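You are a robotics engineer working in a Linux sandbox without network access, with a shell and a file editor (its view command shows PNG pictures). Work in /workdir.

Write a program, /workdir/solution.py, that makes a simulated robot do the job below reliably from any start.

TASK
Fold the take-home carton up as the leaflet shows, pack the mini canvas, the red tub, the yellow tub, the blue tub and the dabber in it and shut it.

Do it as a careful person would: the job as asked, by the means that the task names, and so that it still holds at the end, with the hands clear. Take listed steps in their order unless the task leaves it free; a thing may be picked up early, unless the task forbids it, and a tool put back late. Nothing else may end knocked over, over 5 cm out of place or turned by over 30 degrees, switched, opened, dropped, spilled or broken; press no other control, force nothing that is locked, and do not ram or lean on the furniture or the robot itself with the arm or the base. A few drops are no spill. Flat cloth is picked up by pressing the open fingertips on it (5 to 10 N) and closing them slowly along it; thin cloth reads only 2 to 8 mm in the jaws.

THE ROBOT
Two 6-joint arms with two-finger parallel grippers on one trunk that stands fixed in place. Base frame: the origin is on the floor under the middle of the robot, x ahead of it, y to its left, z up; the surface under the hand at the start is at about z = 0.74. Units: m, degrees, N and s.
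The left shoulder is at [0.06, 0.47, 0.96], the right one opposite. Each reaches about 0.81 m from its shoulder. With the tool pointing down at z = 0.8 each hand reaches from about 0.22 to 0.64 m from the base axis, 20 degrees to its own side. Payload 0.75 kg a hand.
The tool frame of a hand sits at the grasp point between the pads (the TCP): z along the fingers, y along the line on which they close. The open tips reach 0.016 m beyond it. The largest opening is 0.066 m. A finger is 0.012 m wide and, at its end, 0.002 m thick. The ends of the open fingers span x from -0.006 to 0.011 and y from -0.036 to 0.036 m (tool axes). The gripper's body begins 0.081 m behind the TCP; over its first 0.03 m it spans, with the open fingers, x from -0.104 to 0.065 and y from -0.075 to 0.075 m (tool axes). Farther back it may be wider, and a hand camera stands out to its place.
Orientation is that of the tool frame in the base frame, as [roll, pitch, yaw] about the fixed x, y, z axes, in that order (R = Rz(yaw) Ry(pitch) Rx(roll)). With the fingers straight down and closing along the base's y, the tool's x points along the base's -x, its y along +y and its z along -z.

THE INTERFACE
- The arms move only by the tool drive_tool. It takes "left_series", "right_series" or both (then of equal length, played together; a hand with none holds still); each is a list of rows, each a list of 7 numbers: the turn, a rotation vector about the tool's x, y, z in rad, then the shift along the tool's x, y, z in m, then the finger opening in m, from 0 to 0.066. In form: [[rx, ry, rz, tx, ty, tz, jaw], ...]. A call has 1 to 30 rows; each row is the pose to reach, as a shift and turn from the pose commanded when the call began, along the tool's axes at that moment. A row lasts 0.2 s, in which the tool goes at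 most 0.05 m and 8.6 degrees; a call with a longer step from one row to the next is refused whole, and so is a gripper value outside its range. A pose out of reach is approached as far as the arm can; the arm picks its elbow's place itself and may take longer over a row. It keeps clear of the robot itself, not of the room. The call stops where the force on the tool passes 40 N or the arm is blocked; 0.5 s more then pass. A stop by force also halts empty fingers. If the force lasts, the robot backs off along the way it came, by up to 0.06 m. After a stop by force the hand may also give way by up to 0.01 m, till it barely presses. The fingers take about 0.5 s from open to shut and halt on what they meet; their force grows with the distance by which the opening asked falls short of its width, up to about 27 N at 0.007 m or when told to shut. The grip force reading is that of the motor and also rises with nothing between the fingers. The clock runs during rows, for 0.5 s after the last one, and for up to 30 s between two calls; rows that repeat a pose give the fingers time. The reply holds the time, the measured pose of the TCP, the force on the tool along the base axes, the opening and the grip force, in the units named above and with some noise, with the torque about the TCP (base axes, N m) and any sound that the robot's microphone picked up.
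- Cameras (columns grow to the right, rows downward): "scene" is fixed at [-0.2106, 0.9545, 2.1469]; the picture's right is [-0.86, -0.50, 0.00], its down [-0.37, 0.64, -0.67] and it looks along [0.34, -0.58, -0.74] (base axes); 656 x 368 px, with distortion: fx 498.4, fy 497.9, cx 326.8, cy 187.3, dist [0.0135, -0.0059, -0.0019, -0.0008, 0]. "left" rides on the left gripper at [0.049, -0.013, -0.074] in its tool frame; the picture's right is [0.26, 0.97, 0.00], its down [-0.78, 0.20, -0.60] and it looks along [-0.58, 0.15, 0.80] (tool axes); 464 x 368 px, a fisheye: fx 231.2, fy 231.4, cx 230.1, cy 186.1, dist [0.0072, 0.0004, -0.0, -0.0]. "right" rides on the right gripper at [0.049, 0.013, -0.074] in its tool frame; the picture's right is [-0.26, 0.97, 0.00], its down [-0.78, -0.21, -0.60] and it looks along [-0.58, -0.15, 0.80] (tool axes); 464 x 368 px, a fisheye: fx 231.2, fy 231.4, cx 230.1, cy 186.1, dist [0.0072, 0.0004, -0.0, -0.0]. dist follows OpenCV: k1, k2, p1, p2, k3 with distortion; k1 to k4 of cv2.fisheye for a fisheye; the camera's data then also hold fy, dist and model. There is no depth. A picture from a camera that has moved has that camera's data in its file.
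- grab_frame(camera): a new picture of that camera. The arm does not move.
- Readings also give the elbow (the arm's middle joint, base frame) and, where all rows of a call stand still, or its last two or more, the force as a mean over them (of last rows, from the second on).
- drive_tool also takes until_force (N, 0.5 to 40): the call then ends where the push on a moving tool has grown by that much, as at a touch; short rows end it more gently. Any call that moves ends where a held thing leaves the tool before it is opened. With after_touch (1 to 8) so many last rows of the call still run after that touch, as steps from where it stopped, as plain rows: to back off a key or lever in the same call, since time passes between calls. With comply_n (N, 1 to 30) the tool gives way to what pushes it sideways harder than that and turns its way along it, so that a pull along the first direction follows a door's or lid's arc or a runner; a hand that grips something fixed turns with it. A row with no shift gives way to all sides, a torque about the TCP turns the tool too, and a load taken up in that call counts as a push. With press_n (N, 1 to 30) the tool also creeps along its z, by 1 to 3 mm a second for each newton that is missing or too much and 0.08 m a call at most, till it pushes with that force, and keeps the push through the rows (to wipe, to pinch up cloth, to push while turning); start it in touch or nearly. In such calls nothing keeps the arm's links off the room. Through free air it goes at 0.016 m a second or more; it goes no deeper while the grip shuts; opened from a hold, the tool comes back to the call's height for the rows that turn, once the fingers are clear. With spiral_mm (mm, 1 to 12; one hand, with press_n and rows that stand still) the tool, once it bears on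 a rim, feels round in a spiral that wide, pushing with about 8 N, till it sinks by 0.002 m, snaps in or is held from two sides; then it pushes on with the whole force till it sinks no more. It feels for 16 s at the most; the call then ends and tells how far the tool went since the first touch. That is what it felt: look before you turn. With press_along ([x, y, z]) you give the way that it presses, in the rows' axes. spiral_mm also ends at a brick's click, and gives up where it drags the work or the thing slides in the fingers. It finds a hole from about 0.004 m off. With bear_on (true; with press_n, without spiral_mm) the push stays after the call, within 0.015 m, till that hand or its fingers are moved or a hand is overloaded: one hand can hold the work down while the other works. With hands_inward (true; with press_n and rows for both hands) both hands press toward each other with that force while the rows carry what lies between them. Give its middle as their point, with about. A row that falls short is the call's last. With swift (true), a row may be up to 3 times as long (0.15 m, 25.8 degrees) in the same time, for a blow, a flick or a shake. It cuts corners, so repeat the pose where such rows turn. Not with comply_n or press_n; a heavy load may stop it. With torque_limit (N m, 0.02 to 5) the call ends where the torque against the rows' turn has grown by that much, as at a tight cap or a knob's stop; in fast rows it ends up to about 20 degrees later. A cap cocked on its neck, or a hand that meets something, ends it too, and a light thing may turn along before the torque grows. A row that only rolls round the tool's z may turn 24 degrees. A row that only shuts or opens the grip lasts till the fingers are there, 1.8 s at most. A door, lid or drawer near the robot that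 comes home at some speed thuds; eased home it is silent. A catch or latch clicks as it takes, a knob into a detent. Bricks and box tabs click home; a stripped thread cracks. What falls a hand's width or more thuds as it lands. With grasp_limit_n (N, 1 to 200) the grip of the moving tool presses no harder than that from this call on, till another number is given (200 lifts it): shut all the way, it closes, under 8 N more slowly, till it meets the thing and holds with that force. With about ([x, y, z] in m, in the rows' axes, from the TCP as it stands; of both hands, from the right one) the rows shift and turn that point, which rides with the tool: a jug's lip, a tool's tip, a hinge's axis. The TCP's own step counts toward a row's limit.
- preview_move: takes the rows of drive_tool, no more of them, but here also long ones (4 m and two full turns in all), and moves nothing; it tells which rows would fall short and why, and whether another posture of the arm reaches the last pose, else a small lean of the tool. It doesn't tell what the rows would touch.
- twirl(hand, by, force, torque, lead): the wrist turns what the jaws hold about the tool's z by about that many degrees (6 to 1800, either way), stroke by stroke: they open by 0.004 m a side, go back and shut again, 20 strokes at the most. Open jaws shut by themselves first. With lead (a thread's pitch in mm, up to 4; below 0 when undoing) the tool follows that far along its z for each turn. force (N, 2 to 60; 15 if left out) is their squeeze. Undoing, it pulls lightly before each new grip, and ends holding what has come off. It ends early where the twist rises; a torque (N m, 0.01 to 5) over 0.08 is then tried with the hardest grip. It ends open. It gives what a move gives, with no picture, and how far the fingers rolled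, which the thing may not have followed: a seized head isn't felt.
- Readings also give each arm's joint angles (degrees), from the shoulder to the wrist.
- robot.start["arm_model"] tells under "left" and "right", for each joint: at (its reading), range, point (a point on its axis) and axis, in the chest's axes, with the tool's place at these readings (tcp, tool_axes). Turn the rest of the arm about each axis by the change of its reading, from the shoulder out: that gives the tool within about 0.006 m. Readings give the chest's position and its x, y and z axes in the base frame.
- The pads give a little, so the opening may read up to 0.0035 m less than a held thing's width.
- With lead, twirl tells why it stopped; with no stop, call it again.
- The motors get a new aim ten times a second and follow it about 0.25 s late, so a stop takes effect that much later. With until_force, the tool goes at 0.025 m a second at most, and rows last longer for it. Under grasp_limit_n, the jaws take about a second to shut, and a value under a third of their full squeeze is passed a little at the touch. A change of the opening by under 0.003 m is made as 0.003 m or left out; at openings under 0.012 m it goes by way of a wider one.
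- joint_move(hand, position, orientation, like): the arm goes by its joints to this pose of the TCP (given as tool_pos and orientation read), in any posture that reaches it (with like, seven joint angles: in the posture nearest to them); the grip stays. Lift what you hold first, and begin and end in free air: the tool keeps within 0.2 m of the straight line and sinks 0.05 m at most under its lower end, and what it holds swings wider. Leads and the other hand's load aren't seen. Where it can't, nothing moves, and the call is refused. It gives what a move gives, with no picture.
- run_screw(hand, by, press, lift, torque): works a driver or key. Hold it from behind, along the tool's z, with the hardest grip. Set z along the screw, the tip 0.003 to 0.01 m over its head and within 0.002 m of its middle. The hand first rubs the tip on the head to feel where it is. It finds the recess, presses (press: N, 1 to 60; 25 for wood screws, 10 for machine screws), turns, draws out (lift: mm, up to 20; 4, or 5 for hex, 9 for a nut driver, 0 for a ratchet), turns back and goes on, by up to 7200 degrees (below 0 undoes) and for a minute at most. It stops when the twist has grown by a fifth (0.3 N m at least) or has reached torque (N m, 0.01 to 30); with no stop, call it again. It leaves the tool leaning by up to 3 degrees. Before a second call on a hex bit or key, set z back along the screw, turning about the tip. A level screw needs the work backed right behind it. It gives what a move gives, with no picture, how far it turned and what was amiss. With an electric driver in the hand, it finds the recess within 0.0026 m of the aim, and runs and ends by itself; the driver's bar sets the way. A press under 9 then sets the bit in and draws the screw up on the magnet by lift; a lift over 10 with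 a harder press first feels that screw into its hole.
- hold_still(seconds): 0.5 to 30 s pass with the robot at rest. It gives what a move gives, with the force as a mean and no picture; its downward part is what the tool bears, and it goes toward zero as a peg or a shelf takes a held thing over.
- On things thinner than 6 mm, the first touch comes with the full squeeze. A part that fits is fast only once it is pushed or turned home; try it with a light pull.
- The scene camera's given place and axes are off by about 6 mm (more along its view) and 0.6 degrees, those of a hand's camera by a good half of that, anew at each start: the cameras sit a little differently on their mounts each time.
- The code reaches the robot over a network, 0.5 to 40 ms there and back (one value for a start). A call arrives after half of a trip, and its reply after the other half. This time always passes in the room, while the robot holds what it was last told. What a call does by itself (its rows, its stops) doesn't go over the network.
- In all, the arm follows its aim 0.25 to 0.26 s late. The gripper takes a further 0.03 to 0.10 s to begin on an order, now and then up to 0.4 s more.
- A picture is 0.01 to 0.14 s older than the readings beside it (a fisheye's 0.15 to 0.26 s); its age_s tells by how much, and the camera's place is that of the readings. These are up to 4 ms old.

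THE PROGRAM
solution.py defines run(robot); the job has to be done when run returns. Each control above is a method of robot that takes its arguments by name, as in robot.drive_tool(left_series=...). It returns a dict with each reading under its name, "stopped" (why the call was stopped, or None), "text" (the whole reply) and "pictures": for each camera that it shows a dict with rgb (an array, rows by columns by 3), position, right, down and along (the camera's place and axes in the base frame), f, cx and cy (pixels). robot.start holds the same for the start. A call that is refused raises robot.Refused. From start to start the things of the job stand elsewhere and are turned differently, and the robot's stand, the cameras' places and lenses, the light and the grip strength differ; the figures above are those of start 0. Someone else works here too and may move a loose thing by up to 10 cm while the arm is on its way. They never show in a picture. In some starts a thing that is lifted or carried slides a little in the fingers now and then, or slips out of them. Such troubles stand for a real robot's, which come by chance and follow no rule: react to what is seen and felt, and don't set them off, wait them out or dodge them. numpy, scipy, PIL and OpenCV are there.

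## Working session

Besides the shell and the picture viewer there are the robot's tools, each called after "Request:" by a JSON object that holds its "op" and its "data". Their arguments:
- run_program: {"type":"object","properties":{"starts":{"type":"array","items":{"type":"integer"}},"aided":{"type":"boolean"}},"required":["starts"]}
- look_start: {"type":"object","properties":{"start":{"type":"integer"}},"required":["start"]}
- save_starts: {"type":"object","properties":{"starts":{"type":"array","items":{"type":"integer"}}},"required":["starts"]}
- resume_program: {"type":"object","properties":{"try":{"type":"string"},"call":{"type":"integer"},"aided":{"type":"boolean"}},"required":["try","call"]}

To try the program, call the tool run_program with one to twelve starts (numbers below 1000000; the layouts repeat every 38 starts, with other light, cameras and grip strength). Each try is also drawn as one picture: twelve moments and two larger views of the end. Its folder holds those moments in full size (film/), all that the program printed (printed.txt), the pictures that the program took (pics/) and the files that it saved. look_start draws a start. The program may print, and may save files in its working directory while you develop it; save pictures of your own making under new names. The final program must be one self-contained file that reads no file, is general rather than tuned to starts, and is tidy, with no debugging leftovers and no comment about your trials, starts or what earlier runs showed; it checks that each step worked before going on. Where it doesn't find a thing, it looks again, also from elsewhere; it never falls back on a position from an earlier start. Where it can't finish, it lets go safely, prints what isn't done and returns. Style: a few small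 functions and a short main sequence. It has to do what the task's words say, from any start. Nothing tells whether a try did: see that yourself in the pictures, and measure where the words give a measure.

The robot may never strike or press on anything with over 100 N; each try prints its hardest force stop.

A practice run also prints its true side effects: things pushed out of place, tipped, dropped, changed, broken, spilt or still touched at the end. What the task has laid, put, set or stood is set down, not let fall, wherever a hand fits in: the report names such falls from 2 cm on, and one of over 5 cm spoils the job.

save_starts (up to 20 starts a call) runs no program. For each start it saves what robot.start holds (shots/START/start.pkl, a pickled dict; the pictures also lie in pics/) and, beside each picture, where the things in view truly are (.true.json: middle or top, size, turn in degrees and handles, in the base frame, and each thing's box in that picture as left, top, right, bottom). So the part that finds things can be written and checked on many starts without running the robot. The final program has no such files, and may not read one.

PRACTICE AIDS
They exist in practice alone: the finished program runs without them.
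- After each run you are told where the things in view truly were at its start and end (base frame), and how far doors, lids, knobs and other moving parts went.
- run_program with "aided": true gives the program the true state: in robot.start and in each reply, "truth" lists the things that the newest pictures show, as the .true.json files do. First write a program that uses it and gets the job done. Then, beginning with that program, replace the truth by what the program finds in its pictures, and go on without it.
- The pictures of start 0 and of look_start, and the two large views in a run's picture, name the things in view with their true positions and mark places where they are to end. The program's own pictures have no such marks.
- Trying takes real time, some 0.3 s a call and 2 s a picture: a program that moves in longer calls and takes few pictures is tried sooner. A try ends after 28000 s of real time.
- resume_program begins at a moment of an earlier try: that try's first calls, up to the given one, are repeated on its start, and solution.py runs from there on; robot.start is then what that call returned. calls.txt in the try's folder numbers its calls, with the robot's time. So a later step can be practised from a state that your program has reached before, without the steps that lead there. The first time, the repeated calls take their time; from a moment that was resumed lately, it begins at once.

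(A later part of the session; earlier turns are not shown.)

```bash
cd /workdir; cat src/07_rig.py; cat src/02_kin.py
```

```text
# ---------------------------------------------------------------- Moving the soft arms
# A row is a true pose of the tool, a finger opening and the force with which the hand is to push there.

STIFFNESS = np.radians([58, 175, 150, 60, 37, 10])
FRICTION = np.array([0.2, 0.85, 0.5, 0.6, 0.35, 0.75])
SAG = np.array([0, -0.25, 0.1, 0, 0, 0])
STAND = np.array([0.177, 0.836])  # x and z of the front top edge of the robot's own stand
PARK = {hand: pose(downward(Y), [0.33, 0, 0.93] + 0.33 * OUTWARD[hand]) for hand in HANDS}


class Arm:
    """One arm's readings and commands."""

    def __init__(self, hand, reply):
        self.hand, self.jaw, self.load = hand, OPEN, None
        self.take(reply)
        self.restart()

    def take(self, reply):
        turn, place, joints, force, self.gap, self.grip = (
            reply[f'{self.hand}_{key}'] for key in ('orientation', 'tool_pos', 'joint angles', 'wrist_force', 'finger_gap', 'grasp_force'))
        self.read = pose(Rotation.from_euler('xyz', turn, degrees=True).as_matrix(), place)
        self.q, self.force = np.delete(joints, 2) * SENSE[self.hand], np.array(force)

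    def restart(self):
        self.command, self.goal, self.aimed, self.push = self.read, self.read, self.q, STILL
        self.slack, self.trim = np.zeros(6), np.zeros(6)

    def opening(self):
        return self.jaw if self.load else OPEN

    def catch_up(self, share=1., most=2):
        """Adds to the next commands what the arm has fallen short by."""
        J = jacobian(self.hand, self.q)[:, :6] * np.repeat([0.1, 1], 3)[:, None]
        miss = np.r_[0.1 * turn_between(self.read, self.goal), (self.goal - self.read)[:3, 3]]
        short = np.degrees(np.linalg.solve(J.T @ J + 1e-4 * np.eye(6), J.T @ miss))
        self.trim, self.aimed = self.trim + np.clip(share * short, -most, most), self.aimed - short

    def order(self, T, push):
        """The pose to command so that the arm comes to T, in spite of its friction, while it pushes with this force."""
        q = np.clip(self.aimed + (solve(self.hand, T) - self.aimed + 180) % 360 - 180, *JOINT_RANGE)
        self.slack = np.clip(self.slack + (q - self.aimed) / 0.3, -1, 1)
        self.aimed, self.goal, self.push = q, T, push
        give = self.slack * FRICTION + SAG + self.trim + push @ jacobian(self.hand, q)[3:, :6] / STIFFNESS
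        return chain(self.hand, np.clip(q + give, *JOINT_RANGE))[0]


def way_points(starts, goals):
    """Even steps from one set of poses to another, turning as the joints would."""
    ends = {hand: (starts[hand], T, solve(hand, starts[hand]), solve(hand, T)) for hand, T in goals.items()}
    size = max(max(abs(q1 - q0).max() / 18, norm((B - A)[:3, 3]) / 0.07, norm(turn_between(A, B)) / 0.3) for A, B, q0, q1 in ends.values())
    return [{hand: pose(chain(hand, q0 + (q1 - q0) * t)[0][:3, :3], (A + (B - A) * t)[:3, 3]) for hand, (A, B, q0, q1) in ends.items()}
            for t in np.linspace(0, 1, int(size + 1.95))[1:]]


def self_room(centres, radii, beside):
    """The least distance in mm from some spheres to the robot's stand and to the spheres of the other arm."""
    gaps = [(norm(centres[:, None] - others) - sizes).min(1) - 0.015 for others, sizes in beside]
    return 1000 * (np.min([norm(np.clip(centres[:, [0, 2]] - STAND, 0, None)), *gaps], 0) - radii).min()


class Rig:
    """The robot, and what is known of the things in front of it."""

    def __init__(self, robot):
        self.robot, self.belief = robot, Belief()
        self.arm = {hand: Arm(hand, robot.start) for hand in HANDS}
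        self.camera = {hand: Camera(robot.start['pictures'][hand], arm.read, arm.gap) for hand, arm in self.arm.items()}
        self.near_edge, self.far_edge, self.boards, self.things, self.inside = 0., 0.615, [], {}, {}
        self.clicks, self.locked, self.outcomes = 0, {}, []
        self.doing, self.tried, self.bars = None, collections.Counter(), {}

    def tool(self, hand): return self.belief.true_tool(hand, self.arm[hand].read, self.arm[hand].q)
    def wanted(self, hand): return self.belief.true_tool(hand, self.arm[hand].goal, self.arm[hand].aimed)
    def as_read(self, hand, T): return self.belief.true_tool(hand, T, solve(hand, T), -1)
    def angle(self, *names): return sum(self.belief.angles()[name] for name in names)
    def wait(self, seconds): self.take(self.robot.hold_still(seconds=seconds))

    def take(self, reply):
        """Notes a reply. The tabs' clicks tell that the tray is locked; an arm's errors drift as it moves and as its load changes."""
        self.clicks += sum(line.count('click') for line in reply['text'].split('\n') if 'heard' in line)
        if self.clicks >= len(SLOTS):
            self.locked = TRAY
        for hand, arm in self.arm.items():
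            q, force = arm.q, arm.force
            arm.take(reply)
            moved = abs(arm.q - q)
            unrest = min(moved.max() / 3, 1) + norm(arm.force - force) / 15 * (moved.max() > 0.15)
            drift = np.radians(0.006 * moved + unrest * np.array([0.05, 0.05, 0.07, 0.2, 0.2, 0.2]))
            self.belief.loosen(Belief.ARM[hand], [*drift, *[min(moved.max(), 30) * 2e-5] * 3])

    def views(self, hands):
        time.sleep(0.25)
        return [View(self.robot.grab_frame(camera=hand)['pictures'][hand]['rgb'], self.camera[hand], self.arm[hand]) for hand in hands]

    def adopt(self, views, beliefs):
        """Takes over the one of these beliefs that fits the views best, if it fits at all."""
        best = max((belief.seeing(views) for belief in beliefs), key=lambda belief: belief.score)
        self.told(views, beliefs, best) #dev
        if best.share > 0.5:
            self.belief = best
        for view in views:
            view.eye = self.belief.eye(view)
        return self.belief is best

    def check(self, *hands, guesses=({},), shift=0.002):
        """Looks at the carton, which may have been pushed by about shift, and will only go on if it is recognised."""
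        views = self.views(hands)
        for doubt in (shift, 0.01 + shift):
            self.adopt(views, [self.belief.jostled(doubt).guessing(guess) for guess in guesses])
            if self.belief.views is views and self.belief.share > 0.65:
                break
        if self.belief.views is not views:
            raise Upset('the carton does not look as expected')

    def room(self, hand, T, panels=(), beside=()):
        """The least distance in mm from an arm to the table, the leaflet, these panels, the boards, the robot's stand and the other arm."""
        centres, radii = balls(hand, T)
        x, y, z = centres.T
        gaps = [z - TABLE_Z, np.maximum(self.far_edge + 0.36 * (z - TABLE_Z) - x, abs(y) - 0.22)]
        for frame, bounds in zip(panels, HULLS):
            p = apply(inv(frame), centres)
            gaps.append(np.hypot(np.clip(beyond(bounds, p), 0, None), p[:, 2]))
        return min(1000 * (np.min(gaps, 0) - radii).min(), self.off_boards(centres, radii), self_room(centres, radii, beside))

    def off_boards(self, points, radii=0.):
        """The least distance in mm from these points or spheres to the boards and what lies on them."""
        gaps = [np.maximum(beyond(BOARD_HULL, apply(inv(board), points)), points[:, 2] - TABLE_Z - 0.026) - radii for board in self.boards]
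        return 1000 * np.min(gaps, initial=1)

    def send(self, rows, **options):
        """Plays rows of commanded pose and opening, split so that no step and no call is too long."""
        even, limit = {hand: [] for hand in rows}, 3 if options.get('swift') else 1
        for step in zip(*(zip([(self.arm[hand].command,)] + series, series) for hand, series in rows.items())):
            count = int(max(max(norm((b[0] - a[0])[:3, 3]) / 0.049, norm(turn_between(a[0], b[0])) / 0.148) for a, b in step) / limit) + 1
            for hand, (a, b) in zip(rows, step):
                even[hand] += [(between(a[0], b[0], (i + 1) / count), b[1]) for i in range(count)]
        while even[hand]:
            done = self.play({hand: series[:30] for hand, series in even.items()}, options)
            rest = {hand: series[done:] for hand, series in even.items()}
            if done < min(30, len(even[hand])):
                return self.send(rest, **options)
            even = rest

    def play(self, rows, options):
        """Makes one call and returns how many rows it took. Card that slips from the fingers ends a call, but is no upset."""
        call = {}
        for hand, series in rows.items():
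            arm = self.arm[hand]
            local = [(inv(arm.command) @ T, float(np.clip(jaw, 0, OPEN))) for T, jaw in series]
            call[hand + '_series'] = [[*Rotation.from_matrix(T[:3, :3]).as_rotvec().tolist(), *T[:3, 3].tolist(), jaw] for T, jaw in local]
        try:
            reply = self.robot.drive_tool(**call, **options)
        except self.robot.Refused as refusal:
            raise Upset(refusal) from None
        self.take(reply)
        slipped = re.search(r'row (\d+).*left the tool', reply['stopped'] or '')
        for hand, series in rows.items():
            arm = self.arm[hand]
            arm.command, arm.jaw = arm.read if slipped else series[-1][0], series[-1][1]
        if slipped and not any(arm.load for arm in self.arm.values()):
            return int(slipped[1]) - 1
        if reply['stopped'] or 'out of reach' in reply['text']:
            for hand in rows:
                self.arm[hand].restart()
            raise Upset(reply['stopped'] or 'a pose was out of reach')
        return len(series)

    def drive(self, plans, step=0.03, turn=7., jaws_first=False, **options):
        """Takes each hand through its rows, all together and in even steps. In a row without a pose the hand stays."""
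        rows, knots = {hand: [] for hand in plans}, []
        jaws_first = jaws_first and any(abs(plan[0][1] - self.arm[hand].jaw) > 0.008 for hand, plan in plans.items())
        for hand, plan in plans.items():
            arm = self.arm[hand]
            rows[hand] += [(arm.command, plan[0][1])] * bool(jaws_first)
            line = [(arm.goal, plan[0][1] if jaws_first else arm.jaw, arm.push)]
            line += [(arm.goal if T is None else self.as_read(hand, T), jaw, push) for T, jaw, push in plan]
            knots.append(zip(line, line[1:]))
        for ends in zip(*knots):
            count = int(max(max(norm((b[0] - a[0])[:3, 3]) / step, np.degrees(norm(turn_between(a[0], b[0]))) / turn) for a, b in ends)) + 1
            for (hand, (a, b)), t in itertools.product(zip(plans, ends), np.arange(1, count + 1) / count):
                rows[hand].append((self.arm[hand].order(between(a[0], b[0], t), a[2] + (b[2] - a[2]) * t), a[1] + (b[1] - a[1]) * t))
        self.send(rows, **options)

    def enter(self, rows, within=0.002):
        """Brings hands exactly to these rows, which lie in free air."""
        grip = {} if any(self.arm[hand].load for hand in rows) else dict(grasp_limit_n=200)
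        self.drive({hand: [row] for hand, row in rows.items()}, jaws_first=True, **grip)
        off = [hand for hand, row in rows.items() if norm(apply(row[0], TIP) - apply(self.tool(hand), TIP)) > within
               or norm(turn_between(self.tool(hand), row[0])) > 15 * within]
        for hand in off:
            self.arm[hand].catch_up()
        if off:
            self.drive({hand: [rows[hand]] for hand in off})

    def above(self, T, height):
        """A pose raised by at least height in mm, and so far that open fingers clear the card even if the arm sags."""
        card = self.belief.points()
        lacking = [card[norm(card[:, :2] - tip[:2]) < 0.04, 2].max(initial=0) + 0.03 - tip[2] for tip in fingertips(T, OPEN)]
        return raised(T, max(height, 1000 * max(lacking)))

    def travel(self, goals):
        """Up, across and down through free air, as high and as wide of the other hand as it takes. A hand without a goal parks."""
        goals, starts = {**PARK, **goals}, {hand: self.wanted(hand) for hand in HANDS}
        card, panels = self.belief.points(), self.belief.frames()

        def aloft(hand, T, higher, wider):
            line = np.linspace(apply(starts[hand], TIP), apply(goals[hand], TIP), 12)
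            ceiling = card[norm(card[:, None, :2] - line[:, :2]).min(1) < 0.07, 2].max(initial=0.795) + 0.035 + higher
            return shifted(T, Z * max(0, ceiling - apply(T, TIP)[2]) + wider * OUTWARD[hand])

        routes = []
        for detour in ((0, 0), (0, 0.04), (0.04, 0), (0.04, 0.04), (0.04, 0.09), (0.09, 0.09)):
            up, over = ({hand: aloft(hand, T, *detour) for hand, T in poses.items()} for poses in (starts, goals))
            across = way_points(up, over)
            play = min((self.room(hand, at[hand], panels, [balls(other(hand), at[other(hand)])]) for at in across[:-1] for hand in HANDS), default=99)
            routes.append((play, way_points(starts, up) + across + way_points(over, goals) if len(across) > 1 else way_points(starts, goals)))
            if play > 8:
                break
        route = max(routes, key=lambda option: option[0])[1] or [goals]
        for arm in self.arm.values():
            arm.trim = np.zeros(6)
        self.drive({hand: [(at[hand], arm.opening(), STILL) for at in route] for hand, arm in self.arm.items()}, 0.1, 22, swift=True)

    def withdraw(self, hands=HANDS):
        """Lifts hands straight off the work and opens them."""
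        plans = {}
        for hand in hands:
            arm, T = self.arm[hand], self.wanted(hand)
            clear = self.above(T, 0)
            top = raised(clear, max(0, 1000 * (TABLE_Z + 0.1 - apply(clear, TIP)[2])))
            if (top - T)[2, 3] > 0.004 or arm.jaw < arm.opening():
                arm.trim = np.zeros(6)
                plans[hand] = [(between(T, clear, 0.15), arm.jaw, STILL), (clear, arm.jaw, STILL), (top, arm.opening(), STILL)]
        if plans:
            self.drive(plans, 0.045)

    def retreat(self):
        """Lets go of the card and lifts one hand after the other after an upset, and brings the commands back in step with the arms."""
        for aside in (0, 0.04, 0.04, 0.04):
            try:
                for hand in sorted(HANDS, key=lambda hand: -apply(self.tool(hand), TIP)[2]):
                    arm, T = self.arm[hand], self.tool(hand)
                    jaw = arm.jaw if arm.load or arm.gap < 0.0015 else max(arm.jaw, arm.gap + 0.016)
                    top = shifted(raised(T, max(15, 1000 * (0.87 - T[2, 3]))), aside * (X * (T[0, 3] < 0.34) + 0.4 * OUTWARD[hand]))
                    arm.trim = np.zeros(6)
                    self.drive({hand: [(at, jaw, STILL) for at in (T, T, raised(T, 15), top)]})
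                for hand, arm in self.arm.items():
                    q = np.clip(solve(hand, arm.read), *JOINT_RANGE)
                    T = chain(hand, q)[0]
                    turn, like = Rotation.from_matrix(T[:3, :3]).as_euler('xyz', degrees=True), np.insert(q * SENSE[hand], 2, 0)
                    self.take(self.robot.joint_move(hand=hand, position=T[:3, 3].tolist(), orientation=turn.tolist(), like=like.tolist()))
                    arm.restart()
                    arm.command = T
                return
            except (Upset, self.robot.Refused):
                continue


# ---------------------------------------------------------------- The arms' build

SHOULDER = {'left': np.array([0.06, 0.47, 0.96]), 'right': np.array([0.06, -0.47, 0.96])}
UPPER, KINK, FORE, HAND = np.hypot(0.3, 0.06), np.degrees(np.arctan(0.2)), 0.3, 0.1997
TOOL = np.array([[0, 0, 1], [0, 1, 0], [-1, 0, 0.]])
SENSE = {'left': np.array([-1, 1, 1, -1, 1, -1]), 'right': np.ones(6)}
JOINT_RANGE = np.array([[-174, -103, 22, -174, -104, -174], [174, 69, 177, 174, 125, 174]])
OPEN = 0.066
TIP = np.array([0.0037, 0, 0.016])
FINGER = np.array([(-1.2, 0, 16), (8.6, 0, 16), (8.6, 2.2, 16), (21, 18, -28), (28, 27, -50), (19, 28, -52), (16, 26, -76),
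                   (19, 8, -89), (-27, 0, -60)]) / 1000
BULK = np.array([(0, y, -92, 23) for y in (-56, -28, 0, 28, 56)]
                + [(-76, 0, -120, 33), (-35, 0, -120, 33), (42, -10, -88, 24), (42, 10, -88, 24), (0, 0, -160, 36), (0, 0, -200, 40)]) / 1000


def chain(hand, q):
    """The tool's pose at these joint angles, and each joint's point and axis."""
    waist, shoulder = rot(Z, q[0]), SHOULDER[hand]
    elbow = shoulder + waist @ rot(Y, q[1] + KINK) @ Z * UPPER
    fore = waist @ rot(Y, q[1] + q[2] - 90)
    wrist, rolled = elbow + fore[:, 0] * FORE, fore @ rot(X, q[3])
    last = rolled @ rot(Y, q[4]) @ rot(X, q[5])
    return (pose(last @ TOOL, wrist + last[:, 0] * HAND), np.array([shoulder, shoulder, elbow, wrist, wrist, wrist]),
            np.array([Z, waist[:, 1], waist[:, 1], fore[:, 0], rolled[:, 1], last[:, 0]]))


def to_wrist(hand, T):
    return T[:3, 3] - HAND * T[:3, 2] - SHOULDER[hand]


def solve(hand, T):
    """The joint angles that bring the tool to a pose, or as near as the stretched arm gets."""
    d = to_wrist(hand, T)
    waist = np.degrees(np.arctan2(d[1], d[0]))
    bend = np.degrees(np.arccos(np.clip((d @ d - UPPER ** 2 - FORE ** 2) / (2 * UPPER * FORE), -1, 0.987)))
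    lean = np.degrees(np.arctan2(np.hypot(d[0], d[1]), d[2])) - np.angle(UPPER + FORE * way(bend), deg=True)
    M = (rot(Z, waist) @ rot(Y, lean + bend - 90)).T @ T[:3, :3] @ TOOL.T
    wrist = np.degrees([np.arctan2(M[1, 0], -M[2, 0]), np.arccos(np.clip(M[0, 0], -1, 1)), np.arctan2(M[0, 1], M[0, 2])])
    return np.array([waist, lean - KINK, bend + KINK, *wrist])


def jacobian(hand, q):
    """The tool's turn and shift for each joint's turn, and for a plain shift."""
    T, points, axes = chain(hand, q)
    return np.block([[axes.T, np.zeros((3, 3))], [np.cross(axes, T[:3, 3] - points).T, np.eye(3)]])


def fingertips(T, gap):
    return apply(T, [TIP - Y * gap / 2, TIP + Y * gap / 2])


def balls(hand, T):
    """Centres and radii of spheres that cover a gripper's body and its forearm."""
    elbow, wrist = chain(hand, solve(hand, T))[1][2:4]
    return np.vstack([apply(T, BULK[:, :3]), np.linspace(elbow, wrist, 6)[:-1]]), np.r_[BULK[:, 3], [0.04] * 5]


def comfort(hand, poses):
    """How many degrees the arm has left to its nearest limit on its way through these poses."""
    q = np.unwrap([solve(hand, T) for T in poses], period=360, axis=0).T
    beyond = np.clip(norm([to_wrist(hand, T) for T in poses]) - 0.604, 0, None)
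    return np.min([70 - q[1], (q[2] - 25) / 2 - 300 * beyond, (176 - q[2]) / 2, q[4] - 12, 126 - q[4], *(175 - abs(q[[3, 5]])) / 2])
```

```bash
cd /workdir; sed -n 1,250p src/09_fold.py
```

```text
# ---------------------------------------------------------------- Folding
# Each action first plans and yields its score; only if it is taken further does it move the arms. Before it touches the
# carton it tells the rig which crease angles it may leave behind.

CREASE_MOMENT = 170.
OVERBEND = dict(sideR=149, sideL=145, front=141, wingR=172, wingL=172, flap=114)


def moment(angle, rest):
    """What it takes, in N mm, to hold a crease at an angle."""
    return CREASE_MOMENT * np.clip((angle - rest) / (14 + max(rest, 0) / 1.5), 0, 1)


def span(name):
    return SPAN[name.rstrip('LR')]


def expect(rig, name, *angles, **others):
    rig.outcomes = [{name: angle, **others} for angle in angles]


def moved(move, row, push=STILL):
    return move @ row[0], row[1], move[:3, :3] @ row[2] + push


def grip_row(st, radius, gap=0., clear=0.):
    """The fingers on both faces of a standing flap."""
    angle = st.rig.angle(st.name)
    p = (radius + clear) * way(angle)
    return st.row(0, p.real, p.imag - 1.4, gap, angle - 90)


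def slide(rig, target):
    """Puts a fingertip into two opposite notches of the flat blank, and takes it over the table between them."""
    notches = {'left': ('back', -104, 54.5, 8.5, 17), 'right': ('front', 94.6, 57.7, 13, 9)}

    def row(st, out, height, force=0., tilt=0.):
        _, along, seat, dx, dy = notches[st.hand]
        k = st.along / along
        return st.row(0, seat + out * dx, height, 0, tilt, -force * np.array([0.84, 0.54 * k, 1]), k * out * dy)

    def stance(hand, k, beside=()):
        def path(st): return [moved(m, row(st, 0.5, 0)) for m in (np.eye(4), target @ inv(rig.belief.carton()))]
        st = choose(rig, hand, notches[hand][0], path, [k * notches[hand][1]], (0, -12, -24, -34), (-30, -15, 0, 15, 30), 0.08, beside)
        before, after = (apply(T, TIP)[0] - rig.near_edge for T, _, _ in path(st))
        st.score -= 30 * (before < 0.01 and after > max(-0.01, before))
        return st, path(st)

    pairs = [(right, stance('left', k, rows)[0]) for k in (1, -1) for right, rows in [stance('right', k)]]
    both = max(pairs, key=lambda pair: min(st.score for st in pair))
    yield min(st.score for st in both) if max(rig.belief.angles().values()) < 25 else -np.inf
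    approach(rig, {st: (row(st, 1, 0), 50) for st in both})
    rig.enter({st.hand: row(st, 1, 10) for st in both}, 0.003)
    rig.outcomes = [{}]
    rig.drive({st.hand: [row(st, 1, -2.8, 0.5), row(st, 0.5, -2.8, 1.5), row(st, 0, -2.8, 2)] for st in both})
    move = target @ inv(rig.belief.carton())
    drag = {hand: unit((move @ rig.wanted(hand) - rig.wanted(hand))[:3, 3]) for hand in HANDS}
    rig.drive({st.hand: [moved(move, row(st, 0, -2.8, 2), drag[st.hand])] for st in both}, 0.012, 2.5)
    rig.belief = rig.belief.placed(target)
    rocking_free = [(0.25, -1), (0.7, 4), (0.7, 8, 0, 14), (0.7, 8, 0, -8), (0.7, 12, 0, 10), (0.7, 16)]
    rig.drive({st.hand: [moved(move, row(st, *at)) for at in rocking_free] for st in both}, turn=5)


def carry(rig, target):
    """Takes the carton by a standing side and draws it over the table."""
    def path(st):
        move, held = target @ inv(rig.belief.carton()), grip_row(st, 26)
        over = [moved(raised(m, 3), held) for m in (np.eye(4), move)] + [moved(move, held)]
        return [grip_row(st, 26, 30)], [held] * 2, over, [moved(move, grip_row(st, 26, 30, clear)) for clear in (0, 40)]

    st = max((choose(rig, hand, name, lambda st: sum(path(st), []), [along], cost=0.05) for name in ('sideL', 'sideR') if rig.angle(name) > 55
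              for hand, along in (('right', 20), ('left', 45))), key=lambda st: st.score)
    yield st.score
    approach(rig, {st: (path(st)[0][0], 40)})
    first, grip, over, off = path(st)
    st.enter(first[0])
    rig.outcomes = [{}]
    rig.drive({st.hand: grip}, grasp_limit_n=16)
    rig.drive({st.hand: over}, 0.015, 3)
    rig.belief = rig.belief.placed(target)
    rig.drive({st.hand: off})


def free_edge(rig, name):
    """How far a flap's free edge is from its crease, and at what angle. The front wall's is that of its lip."""
    parts = ('front', 'top', 'inner') if name == 'front' else (name,)
    edge = sum(span(part) * way(rig.angle(*parts[:k + 1])) for k, part in enumerate(parts))
    return abs(edge), np.angle(edge, deg=True)


def edge_row(st, angle, overlap=0., inward=0., up=0., down=0., back=0., lift=0., lag=0., skew=0.):
    """The outer finger against a flap's cut edge, with the tip by overlap below it. inward and up push in the axes of the flap,
    which is short of its angle by lag."""
    edge = (free_edge(st.rig, st.name)[0] - 1.4j) * way(max(0, angle))
    push = (-inward + 1j * up) * way(angle - lag) - 1j * down
    x = edge.real + back + overlap * np.tan(np.radians(max(-12, angle - 90)))
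    return st.row(1, x, edge.imag - 1.4 - overlap + lift, 62, push=np.array([push.real, -skew * push.real, push.imag]))


def swing_up(team, name, top, strength):
    """Sets the fingertip against a flap's edge, as far under it as the table allows, and takes it up. The soft arm lags behind,
    so it lifts the harder the more it lags. Tells whether the edge has stayed on the finger."""
    st, (length, start) = team.worker, np.maximum(free_edge(team.rig, name), 0)
    height = length * sind(start)

    def at(angle, inward=1., up=0., **place):
        inward *= strength * np.interp(angle, [8, 25, 45, 70, 90], [10, 8, 5.5, 2, 0] if top > 45 else [11, 11, 10, 9, 9]) * (48 / length) ** 0.5
        return edge_row(st, angle, np.interp(angle, [48, 85], [min(13, height), 13]), inward, up + moment(angle, start) / length, skew=team.skew(), **place)

    st.enter(at(start, 0, back=5, lift=4))
    down = 3.5 * (height < 8)
    team.work([at(start, 0, down=share * down, back=back) for share, back in ((0.5, 4), (1, 3))])
    team.work([at(start, inward, down=down, back=back) for inward, back in ((0, -1), (0.7, 0), (1, 0), (1, 0))], tag='edge')
    slowly = (0.3, 0.6, 1, 1.4, 1.9, 2.5, 3.3, 4.5, 6, 8, 11, 14, 17) if top < 45 else (0.5, 1.5, 3, 5, 8) if down else (1, 4, 8)
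    team.work([at(start, down=share * down) for share in (0.65, 0.3, 0) if down] + [at(start + more) for more in slowly], tag='up')
    angle, up, astray = start + slowly[-1], 0., 21 if down else max(21, 0.4 * length)
    for _ in range(12):
        miss = team.miss() / way(angle)
        if angle >= top and miss.imag < 5 or miss.real > astray:
            break
        up, lag = np.clip(up + 0.2 * miss.imag, -2, 4), np.clip(np.degrees(miss.imag / length), 0, 25)
        *_, angle = angles = np.linspace(angle, min(top, angle + np.clip(17 - 0.7 * lag, 3, 20)), 4 if top > 45 else 6)[1:]
        team.work([at(angle, up=up, lag=lag) for angle in angles], tag=f'up {angle:.0f} {up:.1f} {lag:.0f}')
    return miss.real <= astray


def lift(rig, name, hand, alongs, hold):
    """Stands a flap up with a fingertip. A flat one is first raised by friction on its cut edge, so that it stays off the table."""
    team = Team(rig, hand, name, lambda st: [edge_row(st, angle, angle / 8, 6 * cosd(angle)) for angle in (0, 45, 98)], alongs, hold,
                tilts=(-7,), leans=(-16, -8, 0, 8, 16), cost=0.6)
    yield min(team.score, next(lay(rig, name, hand, alongs, hold))) if name == 'sideR' else team.score
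    st = team.worker
    team.begin(edge_row(st, 0, back=5, lift=5), reading=28)
    for strength in (1, 1.1, 1.2):
        st.enter(edge_row(st, 0, back=8, lift=7))
        st.look(guesses=rig.outcomes or [{}], shift=0.01 if rig.outcomes else 0.004)
        length, start = free_edge(rig, name)
        top = 98 if length * sind(start) > 3.5 else 42
        expect(rig, name, max(start, 1), 10, 20, *[32, 45, 58] * (top > 45))
        if swing_up(team, name, top, strength * (1, 1.05, 0.85)[rig.tried['lift'] % 3]) and top > 45:
            rig.wait(1.5)
            return team.work([st.row(1, 12, length - 6, 62), st.row(1, length / 2, length + 14, 62), st.row(1, length + 8, length + 10, 62)])
        team.work([edge_row(st, 30, 0, 5), edge_row(st, 22, back=5), edge_row(st, 18, back=16)])


def lay(rig, name, hand, alongs, hold):
    """Presses a raised flap over with the back of the shut fingers, so far that it springs back to where it is wanted."""
    length, top = span(name), OVERBEND[name] + 3 * (name == 'flap') * min(3, rig.tried['lay'])

    def path(st, start):
        def at(angle, load=1., back=0., lift=0.):
            tilt = np.clip((angle - 80) / 2, max(st.tilt, -12), 18)
            face = max(angle, 112 + tilt)
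            p = (length - 1.4j) * way(angle) - np.interp(angle, [90, 130], [17, 9]) * way(face) + 2.2 * sind(face)
            force = load * moment(angle, start) / length / cosd(face - angle) * np.interp(angle, [125, 135], [1, 1.25])
            return st.row(-1, p.real + back, p.imag - 1.4 + lift, 0, tilt - st.tilt, force * np.array([-sind(face), 0, cosd(face)]))
        return at(start, 0, 8), [at(angle) for angle in (*steps(start, top, 11), top)], [at(0.8 * top, 0.4), at(0.58 * top, 0), at(0.52 * top, 0, 6, 25)]

    team = Team(rig, hand, name, lambda st: path(st, 50)[1], alongs, hold, tilts=(-10, 0))
    yield team.score
    team.begin(path(team.worker, rig.angle(name))[0])
    first, over, back = path(team.worker, rig.angle(name))
    team.worker.enter(first)
    ears = {ear + name[-1]: -13 for ear in ('fear', 'bear') if name.startswith('side')}
    expect(rig, name, 8, 45, 63, 83, 96, **ears)
    team.work(over, 4, tag='lay')
    rig.wait(1 if name.startswith('wing') and not rig.tried['lay'] else 3.5)
    team.work(back, tag='off')
    team.shake_off()


def fold_ear(rig, name, hand, height=21):
    """The inner finger walks an ear round its crease. A back ear is then squeezed against its side wall, to clear the back wall's way;
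    a front ear is left to spring against the front wall."""
    side, squeezes = 'side' + name[-1], 4 * (name.startswith('bear') or rig.tried['fold_ear'] > 1 and rig.angle(name) > 30)
    along = 93.3 if name.startswith('bear') else -93.3
    on = Y * np.sign(along) * (1 if name[-1] == 'R' else -1)

    def path(st):
        wall, start = rig.angle(side), rig.angle(name)
        up, out = np.array([cosd(wall), 0, sind(wall)]), np.array([sind(wall), 0, -cosd(wall)])

        def at(angle, load=1., lift=0.):
            radius, face = np.interp(angle, [0, 70, 130], [47, 39, 37]), cosd(angle) * out + sind(angle) * on
            p = (height + lift) * up + radius * (cosd(angle) * on - sind(angle) * out) + face * (1.4 + st.bulge(-1, -face, 44 - height))
            force = -load * 0.3 * moment(angle, start) / radius * (face if angle < 95 else 1.3 * on)
            return st.row(-1, p[0], p[2] - 1.4, np.clip(4 - p @ out + np.interp(angle, [70, 110], [15, 0]), 12, 66), push=force, y=p[1])

        inside = height * up - 5 * out
        pinch = [st.row(-1, inside[0], inside[2] - 1.4, 7, y=-31 * on[1], jaw=0)] * 2 if squeezes else []
        return [at(start - 14, 0)] + [at(angle) for angle in steps(start, 135, 13)], pinch, [at(135, 0.7), at(110, 0.3), at(68, 0), at(62, 0, 35)]

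    def prop(st): return 1.4 + st.bulge(1, X, 46 / cosd(st.lean)) - 47 * cosd(84)

    team = Team(rig, hand, side, lambda st: sum(path(st)[:2], []), [along], (side, [-k * along for k in (0.6, 0.35, 0.8)], prop), (0, -15, 12),
                tilts=(-15, -8, 0), leans=(-42, *LEANS, 42))
    yield team.score
    team.begin(path(team.worker)[0][0])
    around, pinch, back = path(team.worker)
    team.worker.enter(around[0])
    rig.state('enter', hand) #dev
    expect(rig, name, -8, 20, 45, 68, 88, **{side: rig.angle(side)})
    team.work(around[1:], 6, tag=name)
    for _ in range(squeezes):
        team.work(pinch, grasp_limit_n=16, tag='pinch')
        if team.arm.gap < 0.002 or team.arm.grip > 12:
            break
    rig.wait(1.5)
    team.work(back)


def crease_lip(rig):
    """Takes the lip of the half raised front wall by its faces, pushes the wall down on the table by it and bends it over."""
    def path(st):
        def at(wall, lip, gap=0., clear=0., down=0., tilt=None):
            p = (SPAN['front'] - 2) * way(wall) + clear * way(wall + lip)
            return st.row(0, p.real, p.imag - 1.4, gap, (wall + lip - 90 if tilt is None else tilt) - st.tilt, -down * Z)
        wall, lip, end = rig.angle('front'), rig.angle('top', 'inner'), st.tilt + 90
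        first = max(wall + lip, 60)
        around = [at(wall, lip, 50, clear, tilt=first - 90) for clear in (64, 0)]
        bend = [at(angle, first - angle, down=4) for angle in np.linspace(wall, 8, 5)] + [at(7, angle - 7, down=5) for angle in np.linspace(first, end, 5)]
        return (around, [at(wall, lip, tilt=first - 90)] * 2, bend,
                [at(8, 0.7 * end, down=4)] + [at(32, 0.52 * end, *off) for off in ((0, 0), (44, 0), (44, 58))])

    st = max((choose(rig, hand, 'front', lambda st: sum(path(st), []), [0], (26, 18), (0, -8, 8, -18, 18)) for hand in HANDS), key=lambda st: st.score)
    yield st.score
    approach(rig, {st: (path(st)[0][0], 10)})
    (over, first), grip, bend, off = path(st)
    st.enter(over)
    st.enter(first)
    rig.outcomes = [dict(front=front, top=top, inner=inner) for front, top, inner in ((16, 52, 2), (16, 28, 2), (16, 75, 2), (38, 52, 2), (40, 5, 2))]
    rig.drive({st.hand: grip}, grasp_limit_n=14)
    rig.state('grip', st.hand) #dev
    rig.drive({st.hand: bend[:5]})
    rig.state('down', st.hand) #dev
    rig.drive({st.hand: bend[5:]})
    rig.state('bend', st.hand) #dev
    rig.wait(3)
    rig.drive({st.hand: off})


def raised_row(row, mm):
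    return raised(row[0], mm), *row[1:]


def lip_row(st, wall, lip, overlap, tilt, gap, inward=0., down=0., back=0.):
    """The inner fingertip on the outside of what hangs on a wall (the front's lip or the lid), by overlap short of its end.
    The outer one stands by gap behind the wall; with no gap the fingers are shut."""
    top, length = (SPAN['top'], SPAN['inner']) if st.name == 'front' else (0, SPAN['lid'])
    edge, slope = SPAN[st.name] * way(wall) + top * way(wall + lip / 2) + (length - 1.4j) * way(wall + lip), max(wall + lip, 112 + tilt)
```

```bash
cd /workdir; sed -n 250,490p src/09_fold.py
```

```text
    edge, slope = SPAN[st.name] * way(wall) + top * way(wall + lip / 2) + (length - 1.4j) * way(wall + lip), max(wall + lip, 112 + tilt)
    p = edge - min(overlap, (edge.imag - 2) / max(sind(slope), 0.01)) * way(slope) + back
    gap = 0 if gap is None else np.clip(gap + (1.4 + (p * way(-wall)).imag) / sind(wall - tilt), 0, 64)
    return st.row(-1, p.real, p.imag - 1.4, gap, tilt, np.array([-inward, 0, -down]))


# Arguments of lip_row: wall, lip, overlap, tilt, gap, inward, down.
RAISE = [(30, 20, 22, -45, None, 0.5, 0), (55, 12, 22, -45, None, 0.5, 0), (72, 10, 30, -48, None, 0.5, 0), (78, 10, 100, -50, None, 1, 0),
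         (80, 10, 158, -50, None, 2, 0), (89, 10, 162, -50, None, 3, 0)]
AJAR = 66
TRAY = dict.fromkeys(('sideL', 'sideR', 'fearL', 'fearR', 'front', 'top', 'inner'), 90)
CLOSED = dict.fromkeys(('bearL', 'bearR', 'back', 'lid', 'wingL', 'wingR', 'flap'), 90)


def wall_row(st, angle, load=1., back=0.):
    """The shut fingers behind the top of the front wall."""
    top, tilt = (SPAN['front'] - 1.4j) * way(angle), np.interp(angle, [20, 45], [-41, -46])
    p = top - min(11, top.imag - 2) * way(max(angle, 112 + tilt)) + back
    force = load * moment(angle, st.rig.angle('front')) / 42 * 1j * way(max(angle, 55))
    return st.row(-1, p.real, p.imag - 1.4, 0, tilt, np.array([force.real, 0, force.imag]))


def roll_row(st, wall, lip, gap=0, jam=0., press=0., load=1., back=0., nearer=0.):
    overlap, tilt, inward, down = (np.interp(wall + lip, [100, 148, 170, 197, 215], column)
                                   for column in ([19, 19, 21, 25, 17], [-44, -56, -42, -18, -6], [1, 3, 0, 0, 1], [0, 1.5, 4, 7, 6]))
    return lip_row(st, wall, lip, overlap + nearer, tilt, gap, load * max(jam, inward), load * down + press, back)


def roll_path(st, nearer=0.):
    """The inner finger turns the lip over and presses the ears down with it, which stands the sides up. The outer one jams them
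    with the wall, so that the lip can let the ears spring back. Then the inner one rolls the lip down and hooks its edge."""
    wall, lip = max(32, st.rig.angle('front')), st.rig.angle('top', 'inner')
    hook = [st.row(-1, -29.6, z, 31, push=np.array([-1, 0, -down]), jaw=30) for z, down in ((20, 6), (10, 6), (1, 4), (0, 3))]
    if lip > 135:
        return [st.row(-1, -38, z, 62) for z in (60, 28)], [], hook
    turn = [roll_row(st, wall, lip, 30, load=0, back=back) for back in (-12j * way(wall + lip), 0)]
    turn += [roll_row(st, angle, lip + more, gap) for angle, more, gap in ((58, 8, 26), (68, 14, 18), (76, 16, 9), (80, 19, 2)) if angle > wall]
    seat = [roll_row(st, angle, lip, 0, jam, press, nearer=nearer) for angle, lip, jam, press in
            ((82, 86, 0, 0), (83, 99, 0, 2), (84, 107, 0, 4), (87, 108, 2, 4), (90, 106, 8, 4), (90, 102, 9, 2))]
    seat += [roll_row(st, 90, lip, 0, jam) for lip, jam in ((84, 10), (64, 10), (64, 10), (80, 9), (95, 6), (112, 3))]
    return turn, seat, [roll_row(st, 90, 125)] + hook


def roll_front(rig):
    """Stands the front wall up, rolls it over the ears and squeezes it till its tabs click into their slots."""
    team = Team(rig, 'right', 'front', lambda st: sum(roll_path(st), []), [0], ('front', [0, -20, 20, -40, 40], 150), later=TRAY, leans=(-18, -8, 0, 8))
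    yield team.score
    st, arm = team.worker, team.arm
    def astride(z, gap, down=0.): return st.row(0, -3.4 if gap else -5.4, z, gap, push=-down * Z)

    def squeeze(jaw, tilt=0.):
        team.work([st.row(1, 1.4, 0, max(9.6, arm.gap * 1000 - 3), tilt, -2 * Z, jaw=jaw)] * 2, grasp_limit_n=200, tag=f'jaw {jaw:.1f} {tilt}')
        return arm.gap * 1000

    team.begin(roll_path(st)[0][0])
    for more in (0, 6):
        wall, lip = rig.angle('front'), dict(top=rig.angle('top'), inner=rig.angle('inner'))
        if wall < 32 - more / 2:
            rig.drive({st.hand: [raised_row(wall_row(st, wall, 0, 45), mm) for mm in (85, 30)]})
            st.enter(wall_row(st, wall, 0, 14))
            expect(rig, 'front', 16, 30, 44, **lip)
            team.work([wall_row(st, angle) for angle in (*steps(wall, 90 + more, 10), 90 + more)], 4, tag='wall')
            rig.wait(2.5)
            team.work([wall_row(st, 60, 0), wall_row(st, 45, 0, 15), raised_row(wall_row(st, 45, 0, 20), 50)])
            st.look(guesses=rig.outcomes, shift=0.005)
    (first, *turn), seat, hook = roll_path(st)
    st.enter(first)
    rig.outcomes = [dict(zip(('front', 'top', 'inner'), angles)) for angles in ((80, 78, 65), (60, 70, 28), (54, 60, 5), (35, 35, 2), (12, 25, 0))]
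    team.work(turn, 2, tag='over')
    if team.miss().imag < -14:
        raise Upset('a finger has landed on the front wall')
    for _ in range(3):
        team.work(seat, 2, tag='over')
        if team.miss().imag > -6 or not seat:
            break
        seat = roll_path(st, 9)[1]
    team.work(hook, 2, tag='over')
    team.work([st.row(1, 1.4, 0, jaw, push=-2 * Z) for jaw in (25, 20, 16)], tag='pinch')
    while arm.gap > 0.0091 and arm.jaw > 0.002:
        squeeze(arm.jaw * 1000 - 3.1)
    if 7 < min(squeeze(jaw) for jaw in min(8.6, arm.gap * 1000) + np.array([0.4, -2.8, 0.4])) < 10.5:
        rig.outcomes.append(TRAY)
        rig.tried['squeezed'] += 1
        for tilt, jaw in itertools.product((4, 8, -3, 6), (5, 9)):
            if not rig.locked:
                squeeze(jaw, tilt)
    team.work([astride(0, 14, 2), astride(0, 24, 2), astride(4, 24), astride(50, 30), astride(85, 66)], tag='up')
    if rig.locked:
        return
    st.look(guesses=rig.outcomes, shift=0.005)
    if rig.angle('front', 'top', 'inner') > 250:
        st.enter(astride(58, 0))
        team.work([astride(49, 0, 4)])
        bear(rig, st.hand, 30)
        team.work([astride(50, 0), astride(60, 0)])


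def lift_lid(rig, top=56):
    """Takes the lid's flap and lifts the lid by it, pulling it straight, so that the back wall's crease is the one that gives way."""
    def path(st):
        grip, carton = grip_row(st, 20), rig.belief.carton()
        def swung(row, angle): return moved(carton @ about(*PANELS['back'][1:3], angle) @ inv(carton), row)
        return ([grip_row(st, 20, 30, 45), grip_row(st, 20, 30)], [grip] * 2,
                [swung((*grip[:2], 2.5 * st.frame[:3, 0]), angle) for angle in (*np.linspace(4, top, 9), 0.7 * top, 0.4 * top)],
                [swung(grip_row(st, 20, 34, clear), 0.4 * top) for clear in (0, 0, 50)])

    team = Team(rig, 'left', 'flap', lambda st: sum(path(st), []), [0], ('sideL', [-30, -10], 91))
    yield team.score
    team.begin(path(team.worker)[0][0], 10, 18)
    around, grip, up, off = path(team.worker)
    for row in around:
        team.worker.enter(row)
    rig.outcomes = [dict(back=back, lid=lid, flap=rig.angle('flap')) for back, lid in ((0, 0), (10, -2), (5, 12), (20, 0))]
    team.work(grip, grasp_limit_n=12, tag='grip')
    team.work(up, tag='lid')
    rig.tried['held'] += team.arm.gap > 0.001
    team.work(off)


def lid_path(st):
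    """The shut fingers get under the lid's end, slide down to its crease as it rises, and press the back wall against its ears."""
    wall, lid = st.rig.angle('back'), st.rig.angle('lid')
    behind_flap = 18 + SPAN['flap'] * max(0, cosd(wall + lid + st.rig.angle('flap')))
    rows = [lip_row(st, wall, lid, 22, -37, None, back=back) for back in (behind_flap, 0)]
    return rows + [lip_row(st, *row) for row in RAISE if row[0] + row[1] > wall + lid + 2]


def raise_back(rig):
    """Stands the back wall up against its ears, and lets it come back as far as it will."""
    team = Team(rig, 'left', 'back', lid_path, [0], ('sideL', [-30, -10], 91), later=dict(back=90, lid=30), leans=(0, *LEANS))
    yield team.score
    st = team.worker
    team.begin(lid_path(st)[0], 50, 18)
    first, *rows = lid_path(st)
    st.enter(first)
    rig.outcomes = [dict(back=back, lid=lid) for back, lid in ((46, 2), (35, 18), (36, 0), (20, 15), (8, 35), (0, 55), (10, 0))]
    team.work(rows, 3, tag='raise')
    rig.wait(2.5)
    team.work([lip_row(st, *at, -45, None) for at in ((80, 8, 150), (72, 8, 80), (55, 6, 40))] + [st.row(-1, 190, 170, 0, -45), st.row(-1, 190, 240, 0, -35)])


def lid_row(st, lid, down=0., inward=0., clear=0., gap=64, wall=90):
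    """The inner fingertip on the lid, and the outer one behind the back wall."""
    p = 46.6 * way(wall) + (np.interp(lid, [AJAR, 90], [54, 50]) - 1.4j) * way(wall + lid) + clear * (1 + 1j)
    return st.row(-1, p.real, p.imag, gap, np.interp(lid, [38, AJAR], [-45, -37]), np.array([-inward, 0, -down]))


def swing_path(st):
    """Brings the lid over till it is ajar, with the fingers astride its crease. Only a lid that already stands up leaves them room
    to be open from the start."""
    wall, lid = st.rig.angle('back'), max(38, st.rig.angle('lid'))
    if st.rig.angle('back', 'lid') > 84:
        rows = [lid_row(st, st.rig.angle('lid'), clear=24, wall=wall)]
        rows += [lid_row(st, lid, inward - 1, inward, wall=angle) for angle, inward in np.linspace((wall, 1), (90, 3), 5)]
    else:
        rows = lid_path(st) + [lip_row(st, 90, lid - 8, 145, -46, None, 2.5, 1)] + [lid_row(st, lid, 2.5, 2, gap=gap) for gap in (0, 64)]
    return rows + [lid_row(st, angle, 3, 1.5) for angle in np.linspace(lid, AJAR, 4)[1:]]


def before_wall(st, x, z=38, gap=0):
    return st.row(1, x, z, gap, -45)


def on_lid(st, z, down=0.):
    return st.row(1, -30, z, 0, -34, -down * Z)


def watching(st):
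    """A row from which the hand's camera sees the whole front of the carton."""
    T, jaw, push = before_wall(st, 70, 90, 66)
    return shifted(T, 0.05 * T[:3, 0]), jaw, push


def tuck_row(st, lid, flap, radius=30, push=0., down=0.):
    """The back of the shut fingers on the outside of the lid's flap."""
    p = SPAN['lid'] * way(90 - lid) - 193 + 46.6j + (radius + 3.5j) * way(90 - lid - flap)
    return st.row(1, p.real, p.imag, 0, -34, np.array([-push, 0, -down]))


def tuck(rig, front, back):
    """The right hand presses the flap in and takes it down behind the front wall, while the left one backs the carton."""
    lid, rest = rig.angle('back', 'lid') - 90, rig.angle('flap')
    front.enter(tuck_row(front, lid, rest - 22, 32))
    rig.state('first', 'right', 'left') #dev
    rig.drive({'right': [tuck_row(front, lid, *at) for at in ((rest, 32), (85, 37, 2.5), (102, 41, 4))]}, 0.012)
    rig.state('tuck', 'right', 'left', both=1) #dev
    for part in ([(max(lid, 73), 114, 36, 7, 0.5)], [(78, 112, 32, 7.5, 1), (81, 109, 30, 7.5, 2), (82, 108, 30, 6, 3)]):
        rig.arm['right'].catch_up(0.5, 1)
        rig.drive({'right': [tuck_row(front, *at) for at in part], 'left': [lid_row(back, AJAR + at[0] - lid, 3 + at[4], at[3]) for at in part]}, 0.012)
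        rig.state('tuck', 'right', 'left', both=1) #dev
        if (rig.tool('right') - rig.wanted('right'))[2, 3] > 0.009:
            raise Upset('the flap has met the top of the front wall')
        rig.arm['left'].catch_up(0.5, 1)
    rig.outcomes += [CLOSED, dict(back=88, lid=82, flap=rest)]
    rig.drive({'right': [tuck_row(front, 82, 104, 30, 3, 3)] * 2, 'left': [lid_row(back, 86, 9, 3)] * 2})
    rig.state('tuck', 'right', 'left', both=1) #dev
    rig.drive({'right': [before_wall(front, -7, 52), before_wall(front, 10, 62), watching(front)], 'left': [lid_row(back, 84, 5, push) for push in (3, 1, 0)]})
    rig.state('in', 'right', 'left') #dev


def shut(rig, _):
    """The left hand swings the lid over, while the right one backs the carton; the flap is tucked in, and the lid pressed home.
    The flap springs against the front wall, and that keeps the lid shut."""
    def look(*guesses):
        rig.belief = rig.belief.guessing(dict(back=89), 1).guessing(dict(flap=rest), 3)
        rig.check(*HANDS, guesses=guesses, shift=0.004)
        for st in (front, back):
            st.locate(rig.belief.frames())

    leans = (0, -8, 8, -18, 18)
    front = choose(rig, 'right', 'front', lambda st: [before_wall(st, 2), watching(st), tuck_row(st, AJAR, 50), tuck_row(st, 83, 108, push=9)], [0], leans=leans)
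    back = choose(rig, 'left', 'back', lambda st: swing_path(st) + [lid_row(st, 90, 10)], [0], leans=leans, later=CLOSED)
    yield min(front.score, back.score)
    approach(rig, {front: (before_wall(front, 8), 40), back: (swing_path(back)[0], 50)})
    (first, *rows), rest = swing_path(back), rig.angle('flap')
    rig.enter({'right': before_wall(front, 8), 'left': first})
    front.enter(before_wall(front, 2.5))
    rig.outcomes = [dict(back=wall, lid=lid, flap=rest) for wall, lid in ((72, 70), (52, 52), (48, 35), (44, 12))]
    for k in range(0, len(rows), 3):
        rig.drive({'left': rows[k:k + 3]})
        rig.state('swing', 'left', 'right') #dev
        if (rig.tool('left') - rig.wanted('left'))[2, 3] > 0.012:
            rig.drive({'left': [lid_row(back, 40, clear=clear) for clear in (0, 10, 40)]})
            raise Upset('the lid is blocked')
        rig.arm['left'].catch_up(0.4, 1)
    rig.drive({'right': [before_wall(front, 25), watching(front)], 'left': [lid_row(back, AJAR, down) for down in (3.5, 0.5)]})
    look(*(dict(lid=AJAR + more) for more in (-14, -7, 0, 7, 15)))
    mark(rig, 'ajar') #dev
    if 48 < rig.angle('lid') < 77:
        tuck(rig, front, back)
        look(dict(lid=85, flap=92), dict(lid=77, flap=85), dict(lid=80, flap=50))
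    if rig.angle('lid', 'flap') > 160 or rig.angle('back', 'lid') > 174:
        rig.drive({'left': [lid_row(back, 90, 6)], 'right': [on_lid(front, 85)]})
        rig.drive({'left': [lid_row(back, 90, 8)] * 3, 'right': [on_lid(front, *at) for at in ((58, 0), (46, 2), (44, 6))]}, 0.012)
        rig.state('home', 'left', 'right', both=1) #dev
        rig.wait(5)
        rig.drive({'right': [on_lid(front, 47), on_lid(front, 70), watching(front)]})
    rig.drive({'left': [lid_row(back, min(88, rig.angle('lid')), clear=clear) for clear in (3, 15, 45)]})
    rig.state('off', 'left') #dev
```

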